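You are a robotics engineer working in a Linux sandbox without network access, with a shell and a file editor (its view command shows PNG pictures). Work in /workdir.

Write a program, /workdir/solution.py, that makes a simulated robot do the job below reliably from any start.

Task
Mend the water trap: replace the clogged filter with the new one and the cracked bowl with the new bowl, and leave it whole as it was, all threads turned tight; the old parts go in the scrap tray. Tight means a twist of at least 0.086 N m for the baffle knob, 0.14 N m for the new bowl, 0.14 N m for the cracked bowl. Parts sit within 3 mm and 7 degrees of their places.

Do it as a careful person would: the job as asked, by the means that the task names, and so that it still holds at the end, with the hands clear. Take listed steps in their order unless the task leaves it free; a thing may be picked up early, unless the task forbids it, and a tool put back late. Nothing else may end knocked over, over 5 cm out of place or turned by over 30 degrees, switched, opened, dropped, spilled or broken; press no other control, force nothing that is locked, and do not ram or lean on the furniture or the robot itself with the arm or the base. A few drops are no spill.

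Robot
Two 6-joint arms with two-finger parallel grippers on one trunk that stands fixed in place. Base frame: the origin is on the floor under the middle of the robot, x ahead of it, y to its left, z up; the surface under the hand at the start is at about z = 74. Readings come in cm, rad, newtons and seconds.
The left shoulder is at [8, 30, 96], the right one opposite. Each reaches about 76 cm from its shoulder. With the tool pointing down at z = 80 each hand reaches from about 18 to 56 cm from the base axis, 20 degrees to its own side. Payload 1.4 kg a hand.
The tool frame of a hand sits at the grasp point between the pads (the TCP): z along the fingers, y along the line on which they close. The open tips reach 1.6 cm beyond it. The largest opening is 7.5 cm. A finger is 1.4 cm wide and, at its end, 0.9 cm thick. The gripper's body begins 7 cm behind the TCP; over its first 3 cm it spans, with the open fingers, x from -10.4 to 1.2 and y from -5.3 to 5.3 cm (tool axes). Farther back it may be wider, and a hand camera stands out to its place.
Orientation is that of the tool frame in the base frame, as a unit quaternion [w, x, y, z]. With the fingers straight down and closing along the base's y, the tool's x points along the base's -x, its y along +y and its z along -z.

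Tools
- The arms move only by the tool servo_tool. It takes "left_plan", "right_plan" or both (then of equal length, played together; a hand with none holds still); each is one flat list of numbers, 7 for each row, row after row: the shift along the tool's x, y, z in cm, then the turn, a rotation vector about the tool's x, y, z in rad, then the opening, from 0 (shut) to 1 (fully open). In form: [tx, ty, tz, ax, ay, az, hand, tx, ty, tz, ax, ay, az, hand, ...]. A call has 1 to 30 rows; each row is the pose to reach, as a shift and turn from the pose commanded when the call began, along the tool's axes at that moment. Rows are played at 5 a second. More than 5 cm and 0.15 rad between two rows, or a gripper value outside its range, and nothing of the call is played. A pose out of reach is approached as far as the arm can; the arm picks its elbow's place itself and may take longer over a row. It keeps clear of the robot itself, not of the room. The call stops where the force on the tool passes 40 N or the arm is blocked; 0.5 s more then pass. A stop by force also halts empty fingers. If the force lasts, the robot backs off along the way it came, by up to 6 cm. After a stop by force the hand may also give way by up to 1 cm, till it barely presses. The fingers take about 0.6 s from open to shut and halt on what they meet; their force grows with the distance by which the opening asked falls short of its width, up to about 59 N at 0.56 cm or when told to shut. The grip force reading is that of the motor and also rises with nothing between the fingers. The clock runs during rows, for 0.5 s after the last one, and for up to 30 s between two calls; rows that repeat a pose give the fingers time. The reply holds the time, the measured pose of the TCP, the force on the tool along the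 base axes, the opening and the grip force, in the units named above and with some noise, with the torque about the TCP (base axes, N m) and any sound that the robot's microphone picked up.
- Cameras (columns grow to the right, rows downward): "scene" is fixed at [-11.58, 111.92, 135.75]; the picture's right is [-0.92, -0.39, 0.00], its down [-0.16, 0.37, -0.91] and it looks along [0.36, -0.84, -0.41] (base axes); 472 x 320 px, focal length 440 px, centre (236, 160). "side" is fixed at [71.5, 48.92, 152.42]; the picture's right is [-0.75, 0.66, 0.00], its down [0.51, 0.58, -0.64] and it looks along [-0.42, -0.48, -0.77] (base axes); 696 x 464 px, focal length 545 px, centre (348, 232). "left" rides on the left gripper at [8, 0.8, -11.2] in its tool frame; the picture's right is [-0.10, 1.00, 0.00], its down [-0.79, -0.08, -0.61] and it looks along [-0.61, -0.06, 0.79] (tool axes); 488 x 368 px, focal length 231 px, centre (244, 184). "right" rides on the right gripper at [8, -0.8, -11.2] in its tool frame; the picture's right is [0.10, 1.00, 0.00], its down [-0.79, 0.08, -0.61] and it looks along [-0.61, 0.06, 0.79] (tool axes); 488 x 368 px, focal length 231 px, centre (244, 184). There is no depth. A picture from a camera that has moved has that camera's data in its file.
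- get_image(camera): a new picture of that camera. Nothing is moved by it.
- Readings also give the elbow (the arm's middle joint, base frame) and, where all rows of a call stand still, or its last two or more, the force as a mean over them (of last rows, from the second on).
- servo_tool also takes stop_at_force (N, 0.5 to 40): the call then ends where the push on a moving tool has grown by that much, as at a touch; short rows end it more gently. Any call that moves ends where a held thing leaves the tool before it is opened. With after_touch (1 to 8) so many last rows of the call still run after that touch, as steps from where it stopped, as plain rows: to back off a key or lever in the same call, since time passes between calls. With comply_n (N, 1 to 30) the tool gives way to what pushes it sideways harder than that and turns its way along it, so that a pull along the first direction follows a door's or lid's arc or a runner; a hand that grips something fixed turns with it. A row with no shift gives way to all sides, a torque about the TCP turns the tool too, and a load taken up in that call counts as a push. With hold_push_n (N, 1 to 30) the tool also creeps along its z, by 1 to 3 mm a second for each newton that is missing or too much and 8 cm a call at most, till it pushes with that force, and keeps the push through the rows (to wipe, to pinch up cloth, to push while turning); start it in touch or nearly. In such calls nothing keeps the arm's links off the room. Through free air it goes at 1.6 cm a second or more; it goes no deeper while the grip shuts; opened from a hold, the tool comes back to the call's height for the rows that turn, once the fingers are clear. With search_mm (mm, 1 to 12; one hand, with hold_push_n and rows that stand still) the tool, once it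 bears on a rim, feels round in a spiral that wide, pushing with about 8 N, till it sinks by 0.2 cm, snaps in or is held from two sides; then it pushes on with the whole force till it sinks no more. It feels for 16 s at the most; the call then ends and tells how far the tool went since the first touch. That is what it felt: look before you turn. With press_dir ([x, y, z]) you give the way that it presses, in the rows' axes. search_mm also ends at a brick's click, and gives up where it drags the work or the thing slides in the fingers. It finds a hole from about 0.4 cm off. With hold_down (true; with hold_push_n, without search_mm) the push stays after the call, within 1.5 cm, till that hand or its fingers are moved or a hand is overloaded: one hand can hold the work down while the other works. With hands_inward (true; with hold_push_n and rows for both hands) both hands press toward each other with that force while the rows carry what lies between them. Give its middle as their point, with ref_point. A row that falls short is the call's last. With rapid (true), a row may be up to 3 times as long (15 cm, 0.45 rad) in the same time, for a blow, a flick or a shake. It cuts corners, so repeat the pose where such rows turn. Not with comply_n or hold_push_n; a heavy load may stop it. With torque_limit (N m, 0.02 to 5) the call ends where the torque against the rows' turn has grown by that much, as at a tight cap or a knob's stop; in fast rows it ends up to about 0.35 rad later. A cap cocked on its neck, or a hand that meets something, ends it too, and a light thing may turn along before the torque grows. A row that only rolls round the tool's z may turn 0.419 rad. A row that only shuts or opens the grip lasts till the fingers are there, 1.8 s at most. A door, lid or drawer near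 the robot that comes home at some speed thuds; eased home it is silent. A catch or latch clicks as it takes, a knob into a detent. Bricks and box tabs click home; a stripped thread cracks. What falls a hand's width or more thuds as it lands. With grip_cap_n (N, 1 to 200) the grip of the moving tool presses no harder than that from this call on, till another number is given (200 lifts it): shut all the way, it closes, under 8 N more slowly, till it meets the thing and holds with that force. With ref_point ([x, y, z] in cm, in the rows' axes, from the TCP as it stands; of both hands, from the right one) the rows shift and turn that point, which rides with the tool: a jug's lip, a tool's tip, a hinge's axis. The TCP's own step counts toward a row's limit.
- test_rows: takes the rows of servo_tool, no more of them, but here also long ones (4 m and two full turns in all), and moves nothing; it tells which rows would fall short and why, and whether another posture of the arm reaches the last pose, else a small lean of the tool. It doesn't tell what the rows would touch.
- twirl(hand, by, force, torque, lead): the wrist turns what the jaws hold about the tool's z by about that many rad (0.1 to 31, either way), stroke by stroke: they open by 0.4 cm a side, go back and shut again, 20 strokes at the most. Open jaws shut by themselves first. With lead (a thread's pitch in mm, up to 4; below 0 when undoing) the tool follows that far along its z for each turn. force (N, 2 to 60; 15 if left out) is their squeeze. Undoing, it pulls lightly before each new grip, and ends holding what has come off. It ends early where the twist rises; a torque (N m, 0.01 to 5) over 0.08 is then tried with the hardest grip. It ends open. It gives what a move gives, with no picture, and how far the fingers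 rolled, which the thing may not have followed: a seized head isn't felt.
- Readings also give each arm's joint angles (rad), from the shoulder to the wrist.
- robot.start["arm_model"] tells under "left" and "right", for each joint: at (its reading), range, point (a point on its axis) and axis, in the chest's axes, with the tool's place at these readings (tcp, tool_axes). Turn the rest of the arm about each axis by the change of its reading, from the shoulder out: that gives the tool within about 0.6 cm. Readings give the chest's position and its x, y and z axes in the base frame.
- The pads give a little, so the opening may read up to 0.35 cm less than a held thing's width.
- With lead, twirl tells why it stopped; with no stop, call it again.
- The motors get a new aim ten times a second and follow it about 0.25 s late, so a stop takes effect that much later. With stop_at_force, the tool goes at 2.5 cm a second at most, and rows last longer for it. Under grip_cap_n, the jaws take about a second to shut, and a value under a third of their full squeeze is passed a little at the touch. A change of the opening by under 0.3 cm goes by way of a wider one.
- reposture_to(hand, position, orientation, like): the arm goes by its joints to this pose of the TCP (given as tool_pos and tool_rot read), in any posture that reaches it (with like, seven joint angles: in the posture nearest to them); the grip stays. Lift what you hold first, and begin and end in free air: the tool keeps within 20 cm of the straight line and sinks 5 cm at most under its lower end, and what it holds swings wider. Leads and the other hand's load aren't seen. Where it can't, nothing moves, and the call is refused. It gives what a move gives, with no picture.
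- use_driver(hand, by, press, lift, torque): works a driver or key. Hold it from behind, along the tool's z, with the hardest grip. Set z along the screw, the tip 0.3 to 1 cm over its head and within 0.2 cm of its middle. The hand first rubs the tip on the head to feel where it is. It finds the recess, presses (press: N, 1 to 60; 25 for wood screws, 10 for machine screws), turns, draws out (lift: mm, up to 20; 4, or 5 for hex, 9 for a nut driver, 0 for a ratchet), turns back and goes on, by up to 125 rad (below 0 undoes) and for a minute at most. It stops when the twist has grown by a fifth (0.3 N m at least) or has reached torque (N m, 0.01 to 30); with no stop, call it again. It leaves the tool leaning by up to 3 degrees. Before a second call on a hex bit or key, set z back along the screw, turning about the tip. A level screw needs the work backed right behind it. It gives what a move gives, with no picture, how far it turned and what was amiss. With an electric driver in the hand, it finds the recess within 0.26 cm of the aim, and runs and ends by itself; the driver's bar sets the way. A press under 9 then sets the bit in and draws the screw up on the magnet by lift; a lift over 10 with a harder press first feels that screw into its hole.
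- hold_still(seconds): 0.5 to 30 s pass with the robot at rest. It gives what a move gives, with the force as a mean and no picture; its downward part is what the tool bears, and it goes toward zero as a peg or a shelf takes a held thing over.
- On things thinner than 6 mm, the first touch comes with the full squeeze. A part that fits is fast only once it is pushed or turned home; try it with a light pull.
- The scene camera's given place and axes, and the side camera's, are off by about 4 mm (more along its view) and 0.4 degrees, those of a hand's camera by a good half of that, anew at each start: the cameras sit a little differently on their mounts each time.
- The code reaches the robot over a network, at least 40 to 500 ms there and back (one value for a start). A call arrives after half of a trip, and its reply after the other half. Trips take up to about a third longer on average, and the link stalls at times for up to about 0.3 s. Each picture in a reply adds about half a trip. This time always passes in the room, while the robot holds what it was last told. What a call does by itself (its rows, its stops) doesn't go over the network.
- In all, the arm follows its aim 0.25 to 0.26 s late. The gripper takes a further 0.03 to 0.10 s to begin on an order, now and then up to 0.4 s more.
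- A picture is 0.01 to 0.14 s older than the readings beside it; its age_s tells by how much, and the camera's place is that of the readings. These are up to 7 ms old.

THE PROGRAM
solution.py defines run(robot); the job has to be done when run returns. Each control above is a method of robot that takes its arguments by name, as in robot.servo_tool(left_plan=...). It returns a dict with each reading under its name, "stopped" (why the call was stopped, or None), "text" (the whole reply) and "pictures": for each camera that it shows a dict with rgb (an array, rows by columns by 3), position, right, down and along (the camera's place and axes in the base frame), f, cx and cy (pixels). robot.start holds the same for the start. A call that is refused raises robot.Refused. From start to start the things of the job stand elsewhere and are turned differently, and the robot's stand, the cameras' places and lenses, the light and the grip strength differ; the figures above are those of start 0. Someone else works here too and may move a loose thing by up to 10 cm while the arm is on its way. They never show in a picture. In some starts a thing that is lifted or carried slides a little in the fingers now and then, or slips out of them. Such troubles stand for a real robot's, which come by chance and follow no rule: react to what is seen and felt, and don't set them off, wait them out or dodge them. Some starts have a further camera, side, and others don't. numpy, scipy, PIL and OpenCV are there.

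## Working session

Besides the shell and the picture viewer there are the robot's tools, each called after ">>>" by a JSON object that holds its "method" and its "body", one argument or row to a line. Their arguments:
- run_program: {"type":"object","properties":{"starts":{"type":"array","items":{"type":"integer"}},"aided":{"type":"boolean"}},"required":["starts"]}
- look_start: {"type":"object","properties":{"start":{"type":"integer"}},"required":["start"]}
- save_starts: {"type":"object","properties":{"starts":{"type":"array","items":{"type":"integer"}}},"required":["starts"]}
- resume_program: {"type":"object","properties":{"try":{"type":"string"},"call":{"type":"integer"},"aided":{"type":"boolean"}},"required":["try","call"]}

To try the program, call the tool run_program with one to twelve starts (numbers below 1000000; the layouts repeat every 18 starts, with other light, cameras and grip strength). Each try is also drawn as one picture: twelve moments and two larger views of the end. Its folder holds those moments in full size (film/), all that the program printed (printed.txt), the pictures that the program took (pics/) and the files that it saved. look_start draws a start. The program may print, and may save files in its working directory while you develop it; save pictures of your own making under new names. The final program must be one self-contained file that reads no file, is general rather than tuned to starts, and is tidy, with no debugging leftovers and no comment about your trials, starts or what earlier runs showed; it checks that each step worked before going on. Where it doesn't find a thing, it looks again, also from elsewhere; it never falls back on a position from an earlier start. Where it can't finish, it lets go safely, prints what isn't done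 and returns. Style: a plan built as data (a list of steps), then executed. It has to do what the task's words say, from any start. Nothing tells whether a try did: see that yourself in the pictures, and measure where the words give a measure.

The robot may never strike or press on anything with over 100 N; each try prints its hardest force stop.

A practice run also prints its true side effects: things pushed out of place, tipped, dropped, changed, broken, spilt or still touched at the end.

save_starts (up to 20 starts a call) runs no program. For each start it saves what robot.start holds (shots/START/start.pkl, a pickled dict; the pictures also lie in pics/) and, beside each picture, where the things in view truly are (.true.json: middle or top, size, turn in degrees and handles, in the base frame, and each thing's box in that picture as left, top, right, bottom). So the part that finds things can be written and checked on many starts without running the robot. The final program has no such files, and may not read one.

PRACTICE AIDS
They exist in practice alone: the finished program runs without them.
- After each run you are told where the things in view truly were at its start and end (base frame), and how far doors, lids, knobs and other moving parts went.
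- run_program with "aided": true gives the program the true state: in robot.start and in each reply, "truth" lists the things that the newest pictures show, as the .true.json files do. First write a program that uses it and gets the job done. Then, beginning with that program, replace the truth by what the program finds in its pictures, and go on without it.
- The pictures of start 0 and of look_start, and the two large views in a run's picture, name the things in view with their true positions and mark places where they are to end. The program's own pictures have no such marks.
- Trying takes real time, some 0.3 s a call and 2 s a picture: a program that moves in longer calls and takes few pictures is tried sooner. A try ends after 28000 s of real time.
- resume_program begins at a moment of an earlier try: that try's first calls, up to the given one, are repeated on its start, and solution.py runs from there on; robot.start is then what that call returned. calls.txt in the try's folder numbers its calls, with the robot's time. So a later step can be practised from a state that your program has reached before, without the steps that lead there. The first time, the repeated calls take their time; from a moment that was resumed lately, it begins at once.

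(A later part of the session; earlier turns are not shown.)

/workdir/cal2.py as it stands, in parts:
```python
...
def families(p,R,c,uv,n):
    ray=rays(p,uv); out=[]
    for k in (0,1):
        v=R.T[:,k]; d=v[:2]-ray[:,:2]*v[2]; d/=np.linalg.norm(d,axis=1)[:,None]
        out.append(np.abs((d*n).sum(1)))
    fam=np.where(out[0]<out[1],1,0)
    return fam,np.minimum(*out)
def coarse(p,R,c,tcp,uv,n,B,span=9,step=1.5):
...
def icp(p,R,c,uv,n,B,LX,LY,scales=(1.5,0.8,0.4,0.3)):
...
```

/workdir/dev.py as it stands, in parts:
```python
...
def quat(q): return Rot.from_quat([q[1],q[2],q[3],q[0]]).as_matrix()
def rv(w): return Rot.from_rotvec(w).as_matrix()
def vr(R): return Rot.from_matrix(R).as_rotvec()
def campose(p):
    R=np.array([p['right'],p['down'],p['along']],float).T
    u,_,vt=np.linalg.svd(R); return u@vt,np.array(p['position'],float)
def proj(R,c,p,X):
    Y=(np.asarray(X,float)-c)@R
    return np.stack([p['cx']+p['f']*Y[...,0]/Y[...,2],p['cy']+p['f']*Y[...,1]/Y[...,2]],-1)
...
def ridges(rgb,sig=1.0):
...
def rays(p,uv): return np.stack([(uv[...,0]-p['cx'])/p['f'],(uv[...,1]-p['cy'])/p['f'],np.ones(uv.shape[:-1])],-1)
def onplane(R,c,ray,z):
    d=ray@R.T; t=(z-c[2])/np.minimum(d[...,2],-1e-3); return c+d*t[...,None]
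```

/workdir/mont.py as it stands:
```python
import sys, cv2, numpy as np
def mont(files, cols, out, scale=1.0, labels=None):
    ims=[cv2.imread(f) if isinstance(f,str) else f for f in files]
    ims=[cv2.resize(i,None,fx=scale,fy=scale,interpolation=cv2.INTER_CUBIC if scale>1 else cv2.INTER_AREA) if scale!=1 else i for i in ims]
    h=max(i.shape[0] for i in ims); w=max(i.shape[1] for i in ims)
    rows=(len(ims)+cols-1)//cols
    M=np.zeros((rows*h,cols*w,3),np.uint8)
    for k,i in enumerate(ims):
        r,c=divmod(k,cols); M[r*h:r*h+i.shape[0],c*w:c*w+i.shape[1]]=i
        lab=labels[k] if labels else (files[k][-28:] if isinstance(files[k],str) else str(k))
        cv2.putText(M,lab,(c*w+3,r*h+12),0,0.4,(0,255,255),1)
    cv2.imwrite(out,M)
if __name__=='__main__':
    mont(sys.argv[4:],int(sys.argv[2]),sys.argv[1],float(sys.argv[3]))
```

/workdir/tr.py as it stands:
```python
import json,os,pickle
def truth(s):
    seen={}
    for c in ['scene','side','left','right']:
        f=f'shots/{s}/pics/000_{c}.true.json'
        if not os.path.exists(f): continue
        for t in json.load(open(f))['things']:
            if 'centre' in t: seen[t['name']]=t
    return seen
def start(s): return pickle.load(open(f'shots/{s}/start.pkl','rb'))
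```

```bash
cd /workdir; cat >> dev.py <<'E'

def rod(a,t):
    K=np.array([[0,-a[2],a[1]],[a[2],0,-a[0]],[-a[1],a[0],0]])
    return np.eye(3)+np.sin(t)*K+(1-np.cos(t))*(K@K)
J6=[0,1,3,4,5,6]
class Kin:
    def __init__(s,st,h):
        m=st['arm_model'][h]; s.h=h
        s.q0=np.array(m['at'])[J6]; s.rng=np.array(m['range'])[J6]
        o=np.array(st['chest position'])
        s.pt=np.array(m['point'])[J6]+o; s.ax=np.array(m['axis'])[J6]; s.ax/=np.linalg.norm(s.ax,axis=1)[:,None]
        s.p=np.array(m['tcp'])+o; u,_,vt=np.linalg.svd(np.array(m['tool_axes']).T); s.R=u@vt
    def fk(s,q):
        R=np.eye(3); t=np.zeros(3); A=[];P=[]
        for a,p,d in zip(s.ax,s.pt,q-s.q0):
            A.append(R@a); P.append(R@p+t); R=R@rod(a,d); t=P[-1]-R@p
        p=R@s.p+t; A=np.array(A)
        return p,R@s.R,np.vstack([np.cross(A,p-np.array(P)).T,A.T])
    def ik(s,p,R,q):
        q=q.copy()
        for i in range(30):
            p0,R0,J=s.fk(q); e=np.r_[p-p0,vr(R@R0.T)]
            d=np.linalg.solve(J,e); q+=d*min(1,0.3/max(1e-9,np.abs(d).max()))
            if np.abs(d).max()<1e-6: break
        return q
def joints(r,h): return np.array(r[h+'_joint angles'])[J6]
E
python3 -c "
from dev import *
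st,log=pickle.load(open('runs/005_start15/log.pkl','rb'))
h='left'; K=Kin(st,h)
for cmd,r in log[:19]+log[55:]:
    q=joints(r,h); p,R,J=K.fk(q); qc=K.ik(*cmd[h],q)
    W=np.r_[np.array(r[h+'_ft_force'])/100,r[h+'_ft_torque']]
    print(r['t'],(p-r[h+'_tool_pos']).round(2),(r[h+'_tool_pos']-cmd[h][0]).round(2),((q-qc)*1000).round(0),(J.T@W).round(2))
"
```

```text
3.2 [ 0.01 -0.05  0.02] [-0.33  0.3   0.42] [ -2. -22.  10.   7.  14.  14.] [0.01 0.1  0.48 0.41 0.01 0.05]
4.0 [-0.03  0.02  0.02] [-0.39  0.26 -0.06] [ -2. -17.  24.  -8.  14.  10.] [-0.14  0.61  1.66  1.01  0.1   0.08]
4.8 [ 0.01 -0.02  0.  ] [-0.07  0.28 -0.07] [ -2. -12.  17. -15.  14.  10.] [0.06 0.25 1.56 1.23 0.   0.03]
5.5 [ 0.   -0.03 -0.01] [-0.21  0.23 -0.23] [  0.  -8.  19. -13.  14.  10.] [-0.02  0.52  1.4   0.82  0.07  0.02]
6.3 [ 0.03 -0.03  0.01] [-0.09  0.19 -0.29] [  1.  -4.  15. -15.  14.  10.] [ 0.14  0.48  0.97  0.47 -0.05  0.04]
7.1 [ 0.04  0.01 -0.  ] [-0.06  0.18 -0.37] [  0.   0.  15. -16.  14.  10.] [0.02 0.41 1.19 0.74 0.03 0.04]
7.9 [ 0.03  0.   -0.  ] [-0.05  0.16  0.13] [ 1. -4. -1.  3. 14. 10.] [-0.25 -0.05  0.01  0.08  0.17  0.01]
8.7 [ 0.06 -0.01  0.02] [0.14 0.19 0.57] [  0.  -8. -16.  13.  14.  10.] [ 0.17 -0.47 -0.31  0.16 -0.07  0.03]
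9.4 [ 0.02  0.01 -0.01] [0.24 0.17 0.78] [  0. -12. -18.  15.  14.  10.] [-0.11 -0.58 -0.78 -0.21  0.06  0.08]
10.2 [ 0.   -0.01 -0.04] [0.31 0.15 0.89] [  1. -15. -18.  14.  14.  10.] [-0.1  -0.44 -0.28  0.1   0.07  0.03]
11.0 [ 0.03  0.01 -0.  ] [0.31 0.16 0.9 ] [  0. -17. -18.  14.  14.  10.] [-0.04 -0.76 -0.49  0.18  0.1   0.  ]
11.8 [ 0.    0.01 -0.01] [0.27 0.17 0.95] [  0. -18. -17.  16.  14.  10.] [ 0.03 -0.44 -0.22  0.19  0.02  0.01]
12.5 [-0.03 -0.01 -0.05] [0.25 0.2  0.88] [  0. -17. -14.  15.  14.   8.] [ 0.04 -0.27 -0.08  0.18 -0.02  0.07]
13.3 [-0.    0.02  0.02] [0.26 0.23 0.92] [ -2. -22. -13.  14.  14.   8.] [ 0.03 -0.54 -0.46  0.05  0.03  0.07]
14.1 [0.02 0.   0.02] [0.27 0.24 0.9 ] [ -2. -20. -15.  16.  14.   8.] [-0.25 -0.14  0.1   0.26  0.15 -0.02]
14.9 [0.08 0.02 0.04] [0.24 0.22 0.33] [ -2. -13.  -1.  -7.  14.   8.] [-0.08  0.07  0.48  0.38  0.09  0.04]
15.6 [0.   0.01 0.  ] [-0.02  0.25 -0.08] [ -2.  -7.  12. -12.  14.   8.] [0.09 0.45 1.   0.53 0.01 0.06]
16.4 [-0.01  0.    0.  ] [-0.24  0.21 -0.41] [  0.  -1.  20. -15.  14.   8.] [ 0.03  0.49  1.23  0.7  -0.02  0.03]
17.2 [ 0.03  0.01 -0.03] [-0.33  0.21 -0.59] [  0.   4.  22. -16.  14.   8.] [-0.17  0.44  0.92  0.46  0.12  0.04]
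47.9 [-0.02 -0.04 -0.01] [-0.05 -0.22 -0.56] [ -2.  29. -18.  13. -17.  14.] [ 0.01 -0.14 -1.27 -0.96 -0.02 -0.05]
50.4 [-0.05 -0.03  0.  ] [-0.07 -0.21 -0.56] [ -2.  27. -16.  13. -17.  12.] [ 0.26 -0.2  -1.29 -0.94 -0.15 -0.04]
53.6 [ 0.    0.03 -0.02] [-0.31 -0.33 -1.08] [  4.  22.  16. -16. -19. -40.] [ 0.05  0.62  0.56  0.07 -0.12 -0.07]
56.8 [-0.    0.01 -0.03] [-0.01  0.5  -0.4 ] [-8. 17. -5.  8. 18. 13.] [-0.34 -0.33 -1.08 -0.77  0.19  0.06]
58.8 [ 0.01  0.02 -0.01] [ 0.55 -0.65  0.03] [ 11.  22. -23.   1. -19.  -6.] [ 0.34 -0.32 -1.17 -0.79 -0.22  0.06]
60.6 [0.04 0.02 0.  ] [-0.65  0.05  0.01] [  6. -11.  12.  12.  18.  13.] [ 0.17  0.5   1.49  1.01 -0.07  0.07]
63.1 [0.03 0.02 0.  ] [-0.61  0.05  0.04] [  6. -11.  11.  12.  18.  12.] [-0.14  0.28  1.48  1.15  0.05  0.07]
67.9 [-0.01 -0.02 -0.04] [ 0.59 -0.27 -0.11] [  4.  21. -15. -11. -12. -19.] [-0.09 -0.43 -1.33 -0.87 -0.04  0.07]
69.7 [-0.03  0.   -0.01] [-0.96  0.03 -0.16] [ -9. -16.  27.  10. -21.   7.] [-0.29  0.39  1.34  0.99  0.12 -0.14]
70.9 [-0.06 -0.01 -0.01] [-1.02  0.21  0.11] [  1. -19.  16.  31.  25.  31.] [-0.12  0.43  1.14  0.77  0.07 -0.06]
74.1 [ 0.01  0.   -0.02] [ 0.47  0.36 -0.03] [ -5.  10. -11. -15.  18.  43.] [-0.04 -0.37 -1.12 -0.76  0.03 -0.07]
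76.6 [ 0.    0.01 -0.05] [ 0.45  0.38 -0.01] [ -5.  10. -11. -10.  16.  17.] [-0.28 -0.36 -0.88 -0.57  0.18 -0.06]
77.8 [-0.04  0.02 -0.05] [ 0.09 -0.28  0.07] [  0. -22.  24. -26. -26. -47.] [-0.04  0.55  1.54  1.    0.06  0.04]
81.2 [-0.03  0.01 -0.01] [-0.06 -0.31 -0.35] [  1.  22. -12.  13. -17. -16.] [ 0.3  -0.48 -1.52 -0.99 -0.25  0.12]
83.8 [0.03 0.05 0.04] [-0.16  0.12  0.11] [ -8. -22.  27. -21.  -5.  11.] [ 0.06  0.72  2.16  1.56 -0.03 -0.06]
85.5 [ 0.    0.03 -0.01] [ 0.56 -0.05 -0.15] [ -5.  21. -18.  -6. -13. -14.] [-0.03 -0.31 -1.37 -1.    0.01  0.08]
88.1 [-0.03 -0.04 -0.02] [ 0.54 -0.05 -0.16] [ -3.  20. -16.  -6. -13. -12.] [-0.02 -0.38 -1.33 -0.91 -0.03  0.06]
90.1 [ 0.02 -0.02  0.02] [-0.19  0.39  0.01] [ -1. -16.  18. -12.  18. -11.] [-0.03  0.68  2.06  1.44  0.25 -0.35]
93.1 [ 0.   -0.   -0.01] [-0.32 -0.71 -0.59] [  8.  29. -20.  26. -17.  45.] [ 0.35 -0.63 -1.8  -1.23 -0.12 -0.08]
94.8 [ 0.03 -0.01 -0.01] [ 0.68  0.26 -0.14] [ -5.  19. -15. -14.  16.  17.] [ 0.21 -0.29 -1.33 -1.02 -0.03 -0.1 ]
99.5 [ 0.01  0.04 -0.01] [-0.37  0.08  0.23] [  8. -20.  16.  -1.  16. -15.] [ 0.29  0.48  1.66  1.2   0.04 -0.09]
102.1 [-0.01 -0.02  0.01] [-0.33  0.09  0.24] [  8. -20.  15.  -1.  14. -13.] [ 0.3   0.22  1.33  1.1   0.   -0.06]
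106.3 [ 0.02 -0.02  0.02] [ 0.15 -0.46  0.1 ] [  9.  23. -23.  12. -19. -22.] [ 0.08 -0.1  -0.69 -0.5  -0.12  0.02]
109.6 [0.05 0.03 0.04] [-0.32  0.2   0.32] [  1. -29.  27. -14.  17.  19.] [-0.18  0.89  2.19  1.43  0.1   0.05]
111.9 [ 0.03 -0.01  0.02] [ 0.63 -0.48 -0.48] [  6.  29. -22. -14. -18. -40.] [ 0.08 -0.35 -1.29 -0.96 -0.08  0.07]
114.9 [-0.01 -0.01 -0.01] [ 0.03 -0.07 -0.11] [ 11.  17. -13.  11.  21.  24.] [ 0.32 -0.5  -1.39 -0.83 -0.07 -0.02]
117.5 [-0.04  0.03 -0.05] [ 0.03 -0.03 -0.13] [  7.  17. -11.  11.  16.  13.] [ 0.42 -0.32 -1.08 -0.7  -0.17  0.02]
120.3 [ 0.04 -0.06 -0.01] [-0.34  0.05  0.18] [  7. -20.  21. -10.  15.  11.] [ 0.08  0.79  1.75  1.11 -0.02  0.19]
122.8 [ 0.03 -0.    0.01] [ 0.46 -0.51 -0.23] [ 11.  23. -19.   1. -14. -12.] [ 0.2  -0.11 -1.05 -0.88 -0.17 -0.11]
126.0 [ 0.02 -0.01 -0.  ] [ 0.17 -0.03 -0.07] [ -5.  21. -18.  11. -15. -15.] [-0.27 -0.26 -1.28 -0.91  0.07  0.02]
128.9 [0.   0.03 0.03] [-0.96 -0.32 -0.15] [  4. -16.  25.   9. -10. -13.] [-0.11  0.66  1.5   0.94  0.09 -0.24]
131.5 [-0.01  0.01 -0.05] [-0.91 -0.3  -0.13] [  4. -14.  25.   7. -10. -13.] [-0.03  0.77  1.87  1.22  0.02 -0.23]
```

```bash
cd /workdir; python3 -c "
from dev import *
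for f in ('runs/005_start15/log.pkl','runs/005_start2/log.pkl'):
  st,log=pickle.load(open(f,'rb'))
  for h in ('left','right'):
    K=Kin(st,h); Q=np.array([joints(r,h) for c,r in log]); C=np.array([K.ik(*c[h],q) for (c,r),q in zip(log,Q)])
    E=(C-Q)[1:]*1000; D=np.diff(Q,axis=0)*1000
    print(f,h)
    for j in range(6):
        s=''
        for nm,sl in (('small',np.arange(len(E))<54),('big',np.arange(len(E))>=55)):
            for sg in (1,-1):
                m=sl&(D[:,j]*sg>(3 if nm=='small' else 40))
                if m.sum(): s+=f' {nm}{sg:+d}: {np.median(E[m,j]):5.1f} sd {E[m,j].std():4.1f} n={m.sum():2d} |'
        print(j,s)
    if h=='left':
      for k in range(19,55): print('   ',D[k-1].round(0),E[k-1].round(0),(log[k][1][h+'_tool_pos']-log[k][0][h][0]).round(2)) if '15' in f else None
"; python3 -c "import matplotlib; print('mpl')"; python3 -c "import torch"; python3 -c "import sklearn"; python3 -c "import numba"; which gcc g++
```

```text
runs/005_start15/log.pkl left
0  small+1:   4.5 sd  1.5 n= 8 | small-1:  -8.0 sd  2.5 n= 9 | big+1:   3.1 sd  3.4 n= 6 | big-1:  -6.2 sd  3.5 n= 7 |
1  small+1:  19.9 sd  1.8 n=11 | small-1: -24.1 sd  2.2 n= 7 | big+1:  17.8 sd 15.2 n=10 | big-1: -21.3 sd  1.9 n= 9 |
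2  small+1:  15.0 sd  2.6 n=15 | small-1: -20.8 sd  3.6 n=15 | big+1:  18.2 sd  3.7 n=10 | big-1: -22.6 sd  5.1 n=10 |
3  small+1:  15.2 sd  2.3 n=13 | small-1: -13.5 sd  5.4 n=15 | big+1:  14.1 sd  6.3 n=10 | big-1: -11.2 sd  7.5 n=10 |
4  big+1:  17.3 sd  3.9 n=12 | big-1: -17.7 sd  1.6 n= 8 |
5  small+1:  13.0 sd  1.1 n= 7 | small-1: -17.3 sd  2.5 n= 8 | big+1:  14.9 sd 12.5 n=13 | big-1: -18.1 sd 12.0 n=10 |
    [  0.   0. -24.   7.   0.   0.] [ -1.  14. -22.  16. -14.  -9.] [-0.25  0.21 -0.11]
    [  0.  12. -24.   7.   0.   0.] [ -2.  20. -23.  16. -14. -10.] [-0.23  0.16  0.07]
    [ -2.  20. -28.   9.   0.   0.] [ -0.  19. -21.  14. -14. -10.] [-0.16  0.18  0.16]
    [  2.  15. -20.   7.   0.   0.] [ -3.  22. -27.  14. -14. -11.] [-0.33  0.13  0.03]
    [  0.  19. -27.   4.   0.   0.] [ -4.  22. -26.  18. -14. -12.] [-0.24  0.09  0.06]
    [0. 0. 0. 1. 0. 0.] [ -3.   3.   0.   9. -14. -11.] [0.26 0.1  0.09]
    [-2. -1. 15.  0.  0.  0.] [ -0. -14.  11.   2. -14. -10.] [ 0.29  0.15 -0.21]
    [ 0. -6. 26.  0.  0.  0.] [  0. -27.  11.  -5. -14. -10.] [ 0.03  0.22 -0.58]
    [  2. -22.  23.  -3.   0.   0.] [ -1. -23.  13.  -9. -14.  -9.] [ 0.04  0.19 -0.34]
    [  0. -18.  23.  -4.   0.   0.] [ -0. -23.  14. -12. -14.  -8.] [ 0.06  0.2  -0.31]
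    [  0. -17.  22.  -5.   0.   0.] [  1. -24.  16. -13. -14.  -7.] [ 0.07  0.26 -0.3 ]
    [  0. -18.  25.  -5.   0.   0.] [  2. -24.  15. -13. -14.  -6.] [ 0.05  0.23 -0.28]
    [  1. -15.  19.  -5.   0.   0.] [  2. -27.  19. -14. -14.  -5.] [ 0.15  0.22 -0.26]
    [  0. -25.  28.  -7.   0.   0.] [  3. -20.  14. -11. -14.  -4.] [ 0.06  0.24 -0.23]
    [-1.  2.  0.  0.  0.  0.] [  3.  -4.  -9.  -7. -14.  -5.] [-0.44  0.28 -0.25]
    [  1.   0. -10.  -2.   0.   0.] [  1.  14. -22.   1. -14.  -6.] [-0.61  0.25 -0.07]
    [  0.  12. -25.   2.   0.   0.] [ -0.  20. -21.   4. -14.  -7.] [-0.4   0.22  0.12]
    [ -1.  16. -21.   0.   0.   0.] [ -0.  22. -24.  10. -14.  -8.] [-0.37  0.18  0.12]
    [-4.  0. -2.  0.  0. -5.] [-11.  21. -21.  10. -14. -18.] [-0.32 -0.15  0.12]
    [-16.   0.   0.   0.   0. -14.] [ -9.  20. -20.  10. -14. -18.] [-0.27 -0.13  0.13]
    [-19.   2.  -3.   1.   0. -17.] [ -5.  18. -16.   9. -14. -16.] [-0.22  0.01  0.15]
    [-14.   0.   0.   2.   0. -14.] [ -5.  18. -16.   7. -14. -16.] [-0.22 -0.02  0.17]
    [-10.   0.   0.   0.   0. -13.] [-10.  18. -16.   7. -14. -18.] [-0.23 -0.12  0.17]
    [ 3.  0. -2.  2.  0. -1.] [  2.  18. -14.   5. -14.  -2.] [-0.23  0.3   0.19]
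    [11.  0.  0.  0.  0.  1.] [  5.  18. -14.   5. -14.  11.] [-0.19  0.46  0.21]
    [15.  0.  0. -2.  0. 13.] [  5.  18. -15.   7. -14.  13.] [-0.21  0.42  0.22]
    [16.  1.  0.  0. -2. 15.] [  3.  18. -16.   7. -12.  12.] [-0.2   0.35  0.18]
    [14.  0.  0.  0.  0. 14.] [  4.  19. -17.   7. -12.  13.] [-0.22  0.42  0.17]
    [16.  0. -2.  0.  0. 14.] [  2.  20. -17.   8. -12.  13.] [-0.28  0.39  0.16]
    [14.  4. -1.  2.  0. 16.] [  3.  18. -17.   6. -12.  12.] [-0.25  0.39  0.11]
    [10.  2. -4.  0.  0. 11.] [  7.  17. -16.   7. -12.  15.] [-0.18  0.48  0.16]
    [16.  1.  0. -2.  0. 15.] [  6.  18. -18.  10. -12.  15.] [-0.23  0.46  0.12]
    [-5.  2. -2.  0.  0.  2.] [ -4.  14. -14.   9. -12.  -2.] [-0.19  0.06  0.09]
    [-7.  0.  0.  0.  0. -2.] [-11.  13. -11.   8. -12. -14.] [-0.12 -0.14  0.06]
    [-18.   0.   0.   0.   0. -10.] [ -8.  11. -10.   8. -12. -19.] [-0.08 -0.09  0.09]
    [-14.   0.   0.   0.   0. -16.] [ -8.  10.  -8.   7. -12. -17.] [-0.03 -0.09  0.11]
runs/005_start15/log.pkl right
0  small+1:  12.2 sd  1.6 n= 8 | small-1:  -7.8 sd  3.2 n= 9 | big+1:   8.1 sd  3.6 n= 6 | big-1:  -8.2 sd  3.3 n= 7 |
1  small+1:  22.1 sd  2.2 n=12 | small-1: -23.7 sd  2.3 n= 6 | big+1:  16.5 sd 18.2 n=10 | big-1: -20.3 sd  4.4 n=10 |
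2  small+1:  14.5 sd  2.4 n=14 | small-1: -23.8 sd  4.7 n=15 | big+1:  17.4 sd  3.9 n=11 | big-1: -17.9 sd  6.3 n=10 |
3  small+1:  20.3 sd  2.2 n=11 | small-1: -15.6 sd  2.3 n=12 | big+1:  19.4 sd  9.6 n=10 | big-1: -16.5 sd  5.4 n=10 |
4  big+1:  13.7 sd  4.1 n=13 | big-1: -14.6 sd  3.9 n= 9 |
5  small+1:  15.6 sd  1.8 n= 8 | small-1: -13.1 sd  2.1 n= 8 | big+1:  18.4 sd 13.2 n=13 | big-1: -14.3 sd 12.1 n=10 |
runs/005_start2/log.pkl left
0  small+1:   8.0 sd  2.4 n= 9 | small-1:  -9.0 sd  2.4 n= 9 | big+1:   6.3 sd  1.9 n= 6 | big-1:  -7.7 sd  1.1 n= 7 |
1  small+1:  14.9 sd  1.9 n=10 | small-1: -26.4 sd  0.5 n= 7 | big+1:  16.7 sd 14.0 n=10 | big-1: -20.8 sd  3.1 n=10 |
2  small+1:  14.2 sd  1.7 n=15 | small-1: -18.7 sd  1.9 n=15 | big+1:  13.2 sd  2.8 n=11 | big-1: -21.2 sd  1.8 n=10 |
3  small+1:  13.2 sd  1.4 n=12 | small-1: -13.3 sd  2.4 n=14 | big+1:  16.0 sd  7.0 n=10 | big-1: -12.1 sd  3.2 n=10 |
4  big+1:  17.8 sd  3.5 n=12 | big-1: -15.8 sd  3.6 n= 9 |
5  small+1:  18.1 sd  1.0 n= 7 | small-1: -14.0 sd  0.6 n= 7 | big+1:  18.8 sd 11.8 n=13 | big-1: -23.7 sd 11.5 n=10 |
runs/005_start2/log.pkl right
0  small+1:   7.1 sd  1.4 n= 9 | small-1:  -8.3 sd  1.7 n= 9 | big+1:   6.0 sd  2.8 n= 6 | big-1:  -7.5 sd  1.5 n= 7 |
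1  small+1:  20.4 sd  1.9 n=11 | small-1: -24.3 sd  2.2 n= 7 | big+1:  18.1 sd 15.4 n=10 | big-1: -20.4 sd  3.5 n=10 |
2  small+1:  14.1 sd  1.6 n=15 | small-1: -25.4 sd  1.8 n=12 | big+1:  15.1 sd  1.6 n=10 | big-1: -23.0 sd  3.2 n=10 |
3  small+1:  20.5 sd  1.2 n=12 | small-1: -13.5 sd  6.3 n=12 | big+1:  19.3 sd  7.5 n=10 | big-1: -14.0 sd  4.3 n=10 |
4  big+1:  13.6 sd  3.7 n=12 | big-1: -12.3 sd  4.8 n=10 |
5  small+1:  10.5 sd  0.7 n= 7 | small-1: -16.5 sd  0.8 n= 8 | big+1:  12.4 sd 12.3 n=13 | big-1: -21.5 sd 13.3 n=10 |Traceback (most recent call last):
  File "<string>", line 1, in <module>
    import matplotlib; print('mpl')
    ^^^^^^^^^^^^^^^^^
ModuleNotFoundError: No module named 'matplotlib'
Traceback (most recent call last):
  File "<string>", line 1, in <module>
    import torch
ModuleNotFoundError: No module named 'torch'
Traceback (most recent call last):
  File "<string>", line 1, in <module>
    import sklearn
ModuleNotFoundError: No module named 'sklearn'
Traceback (most recent call last):
  File "<string>", line 1, in <module>
    import numba
ModuleNotFoundError: No module named 'numba'
which: no gcc in (/usr/local/sbin:/usr/local/bin:/usr/sbin:/usr/bin:/sbin:/bin)
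which: no g++ in (/usr/local/sbin:/usr/local/bin:/usr/sbin:/usr/bin:/sbin:/bin)
```

```bash
cd /workdir; cat > cal3.py <<'E'
from cal2 import *
import cal2
LX=np.r_[-12.87+1.98*np.arange(14),14.0]; LY=np.r_[-19.0,1.985*np.arange(-9,10),19.0]
def inl(X,fam,sh):
    Y=X[:,:2]+sh
    d=np.where(fam==0,np.abs(Y[:,0,None]-LX).min(1),np.abs(Y[:,1,None]-LY).min(1))
    return ((d<0.15)&(Y[:,0]>LX[0]-.2)&(Y[:,0]<LX[-1]+.2)&(np.abs(Y[:,1])<19.2)).sum()
if __name__=='__main__':
  out=[]
  for f in ('runs/004_start14/log.pkl','runs/004_start9/log.pkl'):
      st,log=pickle.load(open(f,'rb'))
      B=np.array([t for t in st['truth'] if t['name']=='repair board'][0]['centre'])
      for k,(h,r,s) in enumerate(log):
        p=r['pictures'][h]; R,c=campose(p); tcp=np.array(s[h+'_tool_pos'])
        uv,n,w=ridges(p['rgb'])
        sc,R2,c2,ph=coarse(p,R,c,tcp,uv,n,B,span=7.5)
        d=(B[:2]+[LX[0],0]-c2[:2]-ph+1)%1.98-1; c2[:2]+=d
        R2,c2,res,fam,X=icp(p,R2,c2,uv,n,B,LX[:-1],LY[1:-1])
        X=onplane(R2,c2,rays(p,uv),75)-B; fam,e=families(p,R2,c2,uv,n); X,fam=X[e<.25],fam[e<.25]
        S=sorted([(inl(X,fam,[i*1.98,j*1.985]),i,j) for i in (-1,0,1) for j in (-1,0,1)])[::-1]
        c2[:2]+=[S[0][1]*1.98,S[0][2]*1.985]
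        R2,c2,res,fam,X=icp(p,R2,c2,uv,n,B,LX,LY)
        print(h,S[:2],(c2+R2@R.T@(tcp-c)-tcp).round(2))
        out.append(dict(f=f,h=h,p=p,s=s,R=R2,c=c2,B=B,uv=uv,n=n,sc=sc,st=st))
  pickle.dump(out,open('cal.pkl','wb'))
E
python3 cal3.py | awk 'NR%3==0'
python3 -c "
from cal3 import *
D=[d for d in pickle.load(open('cal.pkl','rb')) if d['sc']>.7]
for it in range(3):
    F=[];XX=[];Z=[]
    for d in D:
        d['R'],d['c'],res,fam,X=icp(d['p'],d['R'],d['c'],d['uv'],d['n'],d['B'],LX,LY,(0.3,))
        m=np.linalg.norm(X+d['B']-d['c'],axis=1)<32
        F.append(fam[m]);XX.append(X[m])
    F=np.concatenate(F);XX=np.concatenate(XX)
    for ax,L in ((0,LX),(1,LY)):
        v=XX[F==ax,ax]
        for i in range(len(L)): L[i]=np.median(v[np.abs(v-L[i])<(0.3 if it==0 else .1)])
    print(LX,LY)
pickle.dump(D,open('cal.pkl','wb'))
"
```

```text
left [(np.int64(1820), 0, 0), (np.int64(1810), 1, 0)] [0.04 0.59 0.  ]
left [(np.int64(2354), 0, 0), (np.int64(2332), 0, 1)] [ 0.3   0.58 -0.28]
left [(np.int64(1801), 0, 0), (np.int64(1786), 1, 0)] [-0.05  0.4  -0.03]
left [(np.int64(2362), 0, 0), (np.int64(2272), -1, 0)] [ 0.08  0.29 -0.01]
left [(np.int64(1574), 0, 0), (np.int64(1520), 1, 0)] [-0.11  0.13  0.08]
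left [(np.int64(2046), 0, 0), (np.int64(1993), 0, -1)] [-0.12  0.41 -0.19]
right [(np.int64(2229), 0, 0), (np.int64(2185), 1, 0)] [-0.58  1.45  0.01]
right [(np.int64(2426), -1, 1), (np.int64(2410), -1, -1)] [-1.23  1.38 -0.22]
right [(np.int64(2067), -1, 1), (np.int64(2062), -1, 0)] [-1.43  1.49 -0.05]
right [(np.int64(2792), 0, 0), (np.int64(2730), 0, -1)] [-0.18  1.16  0.49]
right [(np.int64(3339), 0, 0), (np.int64(3164), -1, 0)] [-0.48  1.08  0.03]
right [(np.int64(1982), 0, 0), (np.int64(1920), 1, 0)] [-0.7   1.33  0.08]
left [(np.int64(1146), 0, 0), (np.int64(1128), 1, 0)] [ 0.69  0.82 -0.13]
left [(np.int64(2574), 0, 0), (np.int64(2464), 0, -1)] [ 0.81  0.92 -0.03]
left [(np.int64(2881), 0, 0), (np.int64(2774), 1, 0)] [ 0.82  0.94 -0.05]
left [(np.int64(2210), 0, 0), (np.int64(2133), 1, 0)] [ 0.38  0.89 -0.38]
left [(np.int64(1877), 0, 0), (np.int64(1851), -1, 0)] [ 0.43  0.61 -0.08]
left [(np.int64(1986), 0, 0), (np.int64(1901), 0, -1)] [ 0.76  0.79 -0.14]
left [(np.int64(1370), 0, 0), (np.int64(1351), 1, 0)] [ 0.5   0.6  -0.01]
right [(np.int64(2275), 0, 0), (np.int64(2226), 1, 0)] [ 0.17  0.34 -0.41]
right [(np.int64(2363), 0, 1), (np.int64(2325), 0, 0)] [-0.36  0.88 -0.75]
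right [(np.int64(2288), 0, 0), (np.int64(2244), 1, 0)] [ 0.14  0.4  -0.44]
right [(np.int64(2605), 0, 0), (np.int64(2429), -1, 0)] [ 0.32  0.25 -0.39]
right [(np.int64(1887), 0, 0), (np.int64(1834), 1, 0)] [ 0.37  0.18 -0.24]
right [(np.int64(2496), 0, 0), (np.int64(2307), 0, -1)] [0.21 0.6  0.07]
[-12.868 -10.892  -8.91   -6.923  -4.94   -2.965  -0.989   0.983   2.963   4.946   6.927   8.909  10.884  12.863  14.076] [-19.029 -17.858 -15.848 -13.903 -11.897  -9.924  -7.944  -5.937  -3.99   -1.982  -0.002   1.976   3.988   5.941   7.948   9.924  11.901  13.908  15.858  17.866  19.027]
[-12.866 -10.891  -8.909  -6.922  -4.939  -2.965  -0.992   0.98    2.96    4.944   6.926   8.909  10.886  12.866  14.078] [-19.033 -17.861 -15.848 -13.903 -11.896  -9.922  -7.942  -5.936  -3.99   -1.981  -0.002   1.976   3.988   5.94    7.947   9.923  11.9    13.909  15.859  17.868  19.031]
[-12.864 -10.89   -8.908  -6.922  -4.94   -2.966  -0.993   0.979   2.959   4.943   6.925   8.909  10.887  12.867  14.08 ] [-19.035 -17.862 -15.85  -13.904 -11.896  -9.922  -7.942  -5.935  -3.989  -1.981  -0.002   1.976   3.987   5.94    7.947   9.923  11.9    13.91   15.86   17.87   19.032]
```

```bash
cd /workdir; cat > cal4.py <<'E'
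from dev import *
D=pickle.load(open('cal.pkl','rb'))
def loads(K,q):
    p,R,J=K.fk(q)
    W=p-R[:,2]*14-R[:,0]*4.4
    Jw=J[:3]+np.cross(J[3:].T,W-p).T
    return Jw[2]/40
for f in sorted({d['f'] for d in D}):
  for h in ('left','right'):
    S=[d for d in D if d['f']==f and d['h']==h]; K=Kin(S[0]['st'],h)
    prev=None
    for d in S:
        d['q']=joints(d['s'],h); p=np.array(d['s'][h+'_tool_pos']); R=quat(d['s'][h+'_tool_rot'])
        Rc,c=campose(d['p']); d['mR']=R.T@Rc; d['mp']=R.T@(c-p); d['q']=K.ik(p,R,d['q'])
        d['sg']=np.tanh((d['q']-prev)/0.01) if prev is not None else np.zeros(6); prev=d['q']; d['L']=loads(K,d['q'])
    if h=='left': print(S[0]['mp'],S[5]['mp'],vr(S[0]['mR']),vr(S[5]['mR']))
    for name,use in (('off',[1,0,0,1]),('off+sag',[1,1,0,1]),('off+sag+play',[1,1,1,1]),('+base',[1,1,1,1,1])):
        def res(x,pr=True):
            out=[]
            for d in S:
                p,R,_=K.fk(d['q']+x[:6]+use[1]*x[6:12]*d['L']+use[2]*x[12:18]*d['sg'])
                Rc=R@rv(x[18:21])@d['mR']; c=p+R@(d['mp']+x[21:24])
                if len(use)>4: c=rv(x[27:30])@(c-[6,0,96])+[6,0,96]+x[24:27]; Rc=rv(x[27:30])@Rc
                e=(d['c']+d['R']@d['mR'].T@-d['mp'])-(c+Rc@d['mR'].T@-d['mp']); e[:2]=(e[:2]+.99)%1.982-.99
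                out.append(np.r_[e/0.1,np.degrees(vr(d['R']@Rc.T))/0.2])
            out=np.array(out)
            return np.r_[out.ravel(),x/np.r_[[.05]*6,[.03]*6,[.01]*6,[.005]*3,[.25]*3,[.5]*3,[.02]*3]] if pr else out
        x=np.zeros(30); x[0]=0
        o=opt.least_squares(res,x,loss='soft_l1',x_scale=np.r_[[.01]*21,[.3]*6,[.01]*3])
        r=res(o.x,False)
        print(f[-15:-8],h,name,'pos mm',r[:,:3].std(0).round(2),'deg',(r[:,3:].std(0)*.2).round(2))
        if use[2]: print('    off',(o.x[:6]*1e3).round(),'sag',(o.x[6:12]*1e3).round(),'play',(o.x[12:18]*1e3).round(1),'cam',np.degrees(o.x[18:21]).round(2),o.x[21:24].round(2),o.x[24:27].round(2),np.degrees(o.x[27:]).round(2))
E
python3 cal4.py
```

```text
[  7.956   0.774 -11.263] [  7.975   0.822 -11.238] [-0.497 -0.543  1.603] [-0.494 -0.55   1.607]
start14 left off pos mm [1.   1.54 1.03] deg [0.13 0.15 0.23]
start14 left off+sag pos mm [0.86 1.53 0.79] deg [0.12 0.14 0.23]
start14 left off+sag+play pos mm [0.6  0.87 0.78] deg [0.12 0.12 0.1 ]
    off [-16.  25.  -0.  10. -14. -37.] sag [-0. 12.  6. -5.  0. -0.] play [-4.2 -0.5 -0.4 -2.6  1.8 -1. ] cam [ 0.   -0.19  0.04] [ 0.08 -0.07 -0.26] [0. 0. 0.] [0. 0. 0.]
start14 left +base pos mm [0.29 0.41 0.27] deg [0.06 0.07 0.06]
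    off [-19.   5.  11.   6. -32. -32.] sag [ -0.  -8.  -4. -28.  -0.  -0.] play [-3.2 -1.2  0.1 -1.7 -0.9 -1.6] cam [-0.1  -0.3   0.02] [ 0.09 -0.01 -0.08] [ 0.26  0.04 -0.08] [ 0.29 -1.08 -0.51]
start14 right off pos mm [3.32 3.41 1.72] deg [0.29 0.18 0.23]
start14 right off+sag pos mm [3.3  3.37 1.65] deg [0.27 0.2  0.23]
start14 right off+sag+play pos mm [3.49 3.36 1.6 ] deg [0.25 0.19 0.12]
    off [-45. -37.   6. -34. -27.  40.] sag [  0. -13.  32.  22.  -1.  -0.] play [-1.5  0.2  1.3 -1.6  1.4 -2.6] cam [-0.07 -0.38  0.1 ] [ 0.73 -0.78  1.24] [0. 0. 0.] [0. 0. 0.]
start14 right +base pos mm [0.64 0.96 1.09] deg [0.23 0.14 0.08]
    off [-13.   7.  -5. -70. -26.  64.] sag [ 0.  2.  4.  8. -1. -0.] play [-2.6 -0.5  0.  -1.5 -0.7 -1.9] cam [-0.04 -0.36 -0.01] [-0.03  0.18 -0.02] [-0.16 -2.    0.02] [-0.03 -0.03 -0.58]
[  7.944   0.765 -11.247] [  7.937   0.834 -11.2  ] [-0.494 -0.546  1.599] [-0.495 -0.552  1.606]
_start9 left off pos mm [1.24 2.   1.31] deg [0.14 0.18 0.2 ]
_start9 left off+sag pos mm [1.15 2.01 0.96] deg [0.15 0.18 0.2 ]
_start9 left off+sag+play pos mm [0.9  1.48 0.83] deg [0.14 0.13 0.07]
    off [ -5.  43. -46.  33.  49. -17.] sag [  0.   7. -29.   3.  -1.   0.] play [-3.7 -0.9  2.5  0.2 -3.6 -1.3] cam [0.05 0.08 0.01] [-0.07 -0.03 -0.62] [0. 0. 0.] [0. 0. 0.]
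_start9 left +base pos mm [0.55 0.53 0.69] deg [0.09 0.1  0.06]
    off [ -8.   0. -16.  36.  41.  -1.] sag [  0. -15. -31. -20.  -0.  -0.] play [-3.  -1.3  1.6 -0.3 -3.  -1.6] cam [-0.01 -0.05 -0.02] [-0.06  0.05 -0.12] [ 0.41 -0.08  0.01] [-0.27 -0.75 -1.14]
_start9 right off pos mm [0.75 1.13 1.66] deg [0.17 0.15 0.21]
_start9 right off+sag pos mm [0.7  1.09 1.25] deg [0.2  0.17 0.21]
_start9 right off+sag+play pos mm [0.63 1.2  1.2 ] deg [0.2  0.15 0.11]
    off [  3. -44.  32. -35. -25. -16.] sag [  0. -19.  -0. -18.   0.   0.] play [-2.1 -0.2 -0.9 -1.5 -2.5 -1.2] cam [-0.25 -0.24  0.03] [-0.45 -0.15  0.64] [0. 0. 0.] [0. 0. 0.]
_start9 right +base pos mm [0.28 0.39 0.24] deg [0.08 0.09 0.07]
    off [  7.  16.  -3. -35. -41. -27.] sag [  0.  -5.   5. -10.  -0.   0.] play [-3.  -0.7  0.2 -0.8 -1.7 -1.2] cam [-0.18 -0.17  0.02] [-0.47 -0.09  0.05] [-0.36 -0.36 -0.3 ] [-0.29 -1.01 -0.96]
```

```bash
cd /workdir; python3 -c "
from dev import *
from tr import *
ims=[]
for s in (0,3,5,9,10,12):
  for h in ('left','right'):
    d=start(s); p=d['pictures'][h]; R,c=campose(p); T=quat(d[h+'_tool_rot']); t=np.array(d[h+'_tool_pos'])
    im=cv2.resize(p['rgb'][130:230,150:340,::-1],None,fx=5,fy=5,interpolation=cv2.INTER_CUBIC)
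    im=(255*(im/255.)**.6).astype(np.uint8)
    for y in (-3.75,3.75):
        P=proj(R,c,p,t+np.array([[.7,y,-3],[.7,y,0],[.7,y,1.6],[-.7,y,1.6],[-.7,y,0]])@T.T)
        cv2.polylines(im,[((P-[150,130])*5).astype(np.int32)],False,(0,0,255),1)
    ims.append(im)
mont(ims[:6],2,'view/a.png')
"
```

```text
(no output)
```

View /workdir/view/a.png

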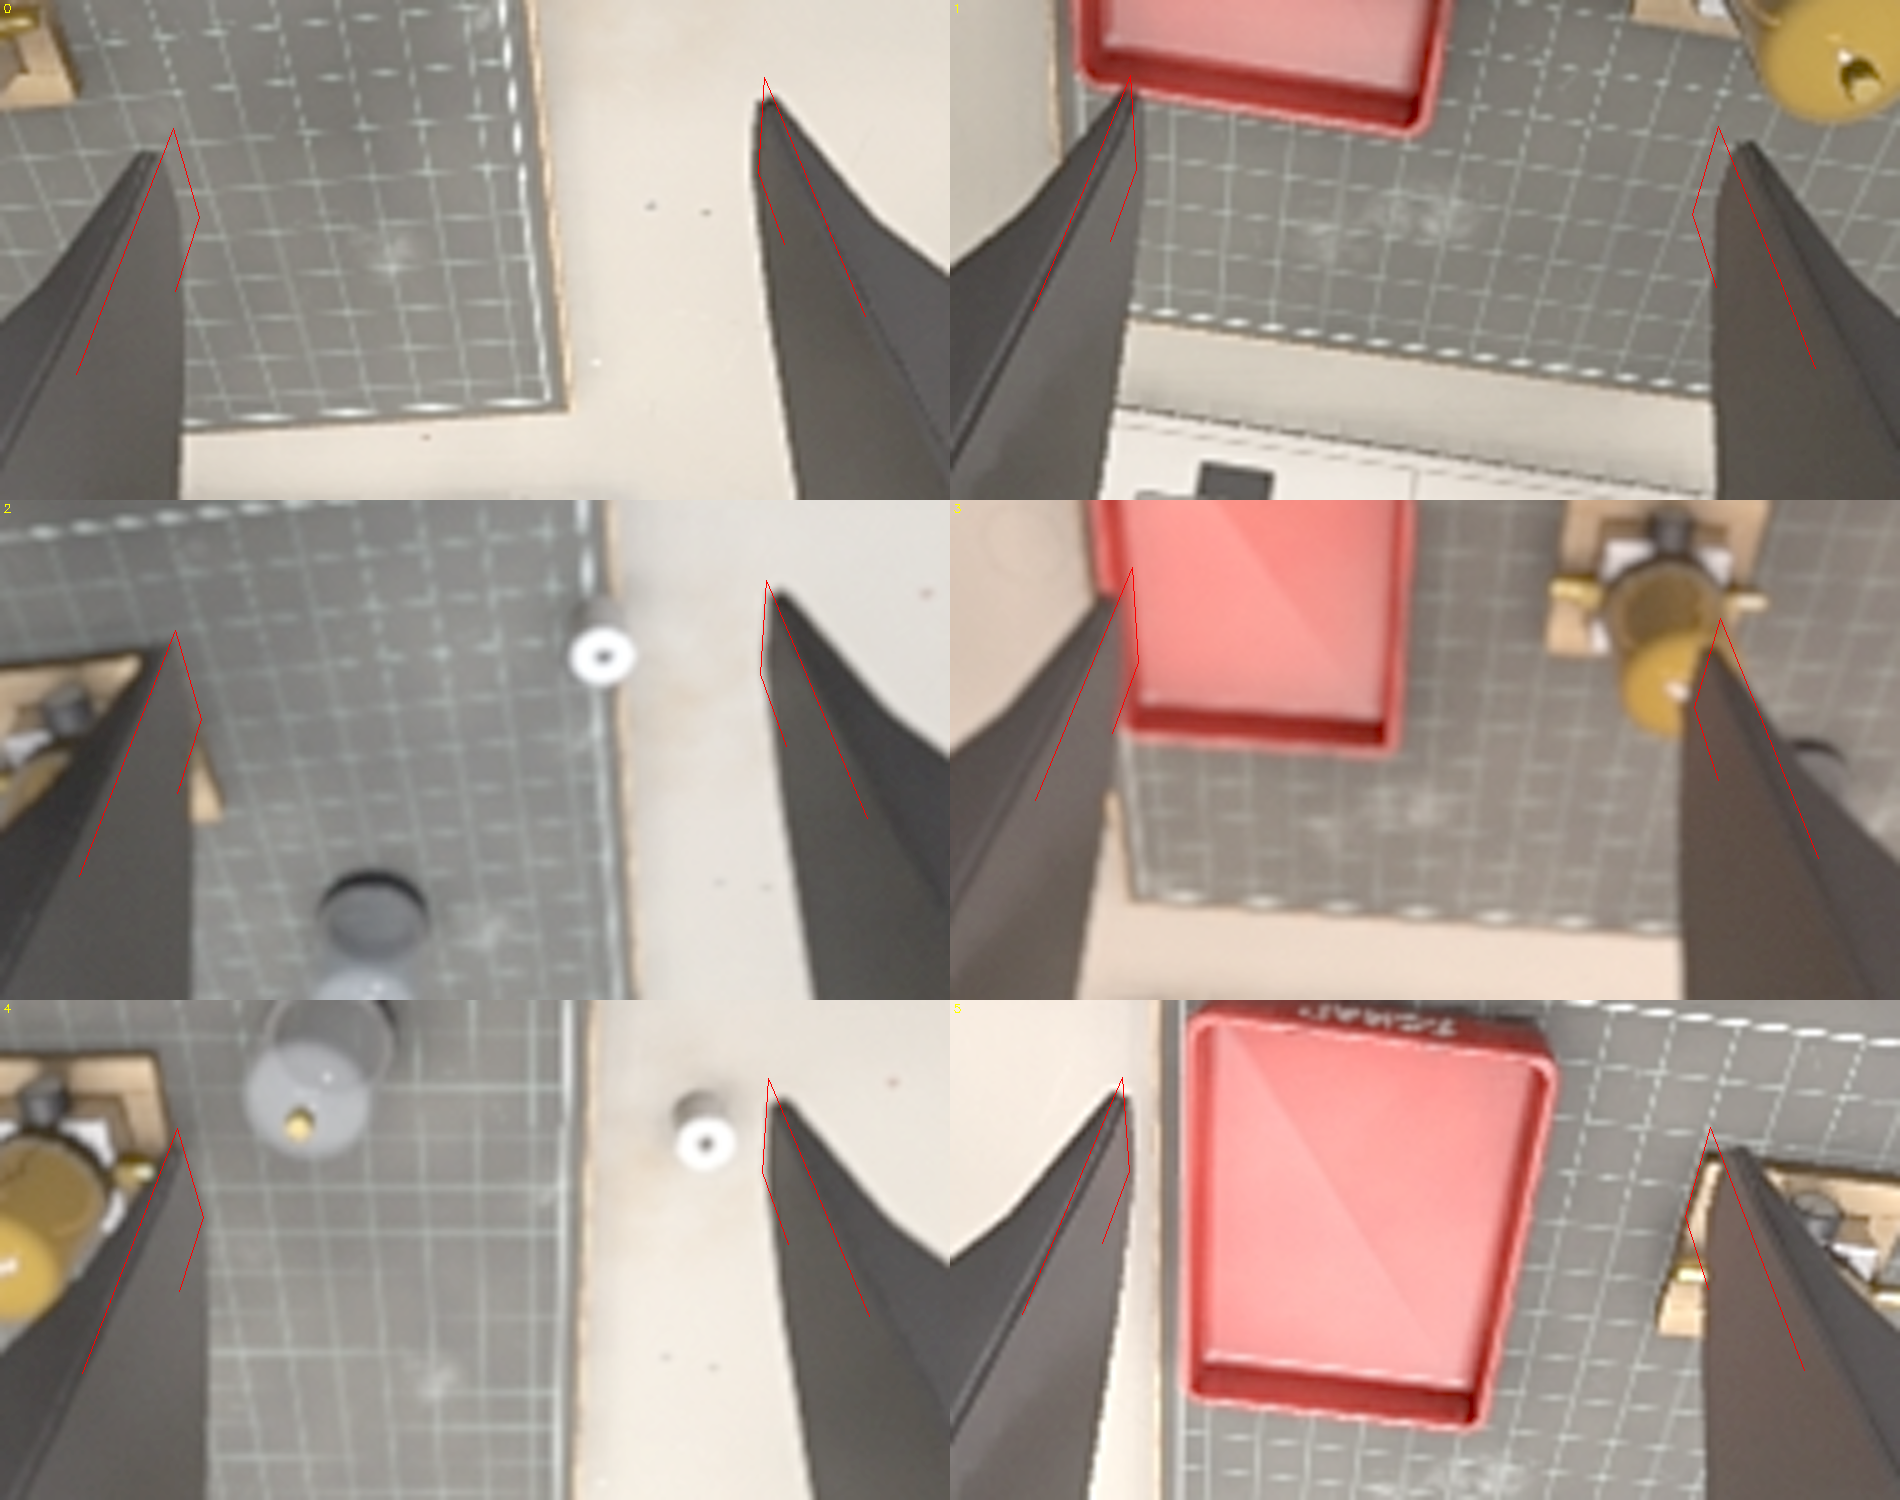

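```bash
cd /workdir; cat > fing.py <<'E'
from dev import *
from tr import *
P=[]
for s in range(36):
  for h in ('left','right'):
    d=start(s); p=dict(d['pictures'][h]); R,c=campose(p); T=quat(d[h+'_tool_rot']); t=np.array(d[h+'_tool_pos'])
    mR=T.T@R; mp=T.T@(c-t); g=p['rgb'].astype(np.float32).mean(2)
    if h=='right':
        g=g[:,::-1].copy(); M=np.diag([1,-1,1]); mp=M@mp; mR=M@mR@np.diag([-1,1,1])
    P.append((g,mR,mp,p,d[h+'_width']))
mp=np.mean([x[2] for x in P],0); mR=Rot.from_matrix([x[1] for x in P]).mean().as_matrix()
print(mp,np.std([x[2] for x in P],0),vr(mR).round(4),np.std([vr(x[1]@mR.T) for x in P],0),{x[3]['f'] for x in P})
M=np.mean([np.minimum(x[0]/np.median(x[0][215:235,150:175]),1.8) for x in P],0)
p=P[0][3]
im=cv2.resize((M/1.8*255).astype(np.uint8),None,fx=3,fy=3,interpolation=cv2.INTER_CUBIC); cv2.imwrite('view/a.png',im)
pickle.dump((P,mp,mR),open('fing.pkl','wb'))
E
python3 fing.py
```

```text
[  7.959   0.777 -11.273] [0.045 0.04  0.051] [-0.496 -0.547  1.601] [0.001 0.001 0.001] {231.2}
```

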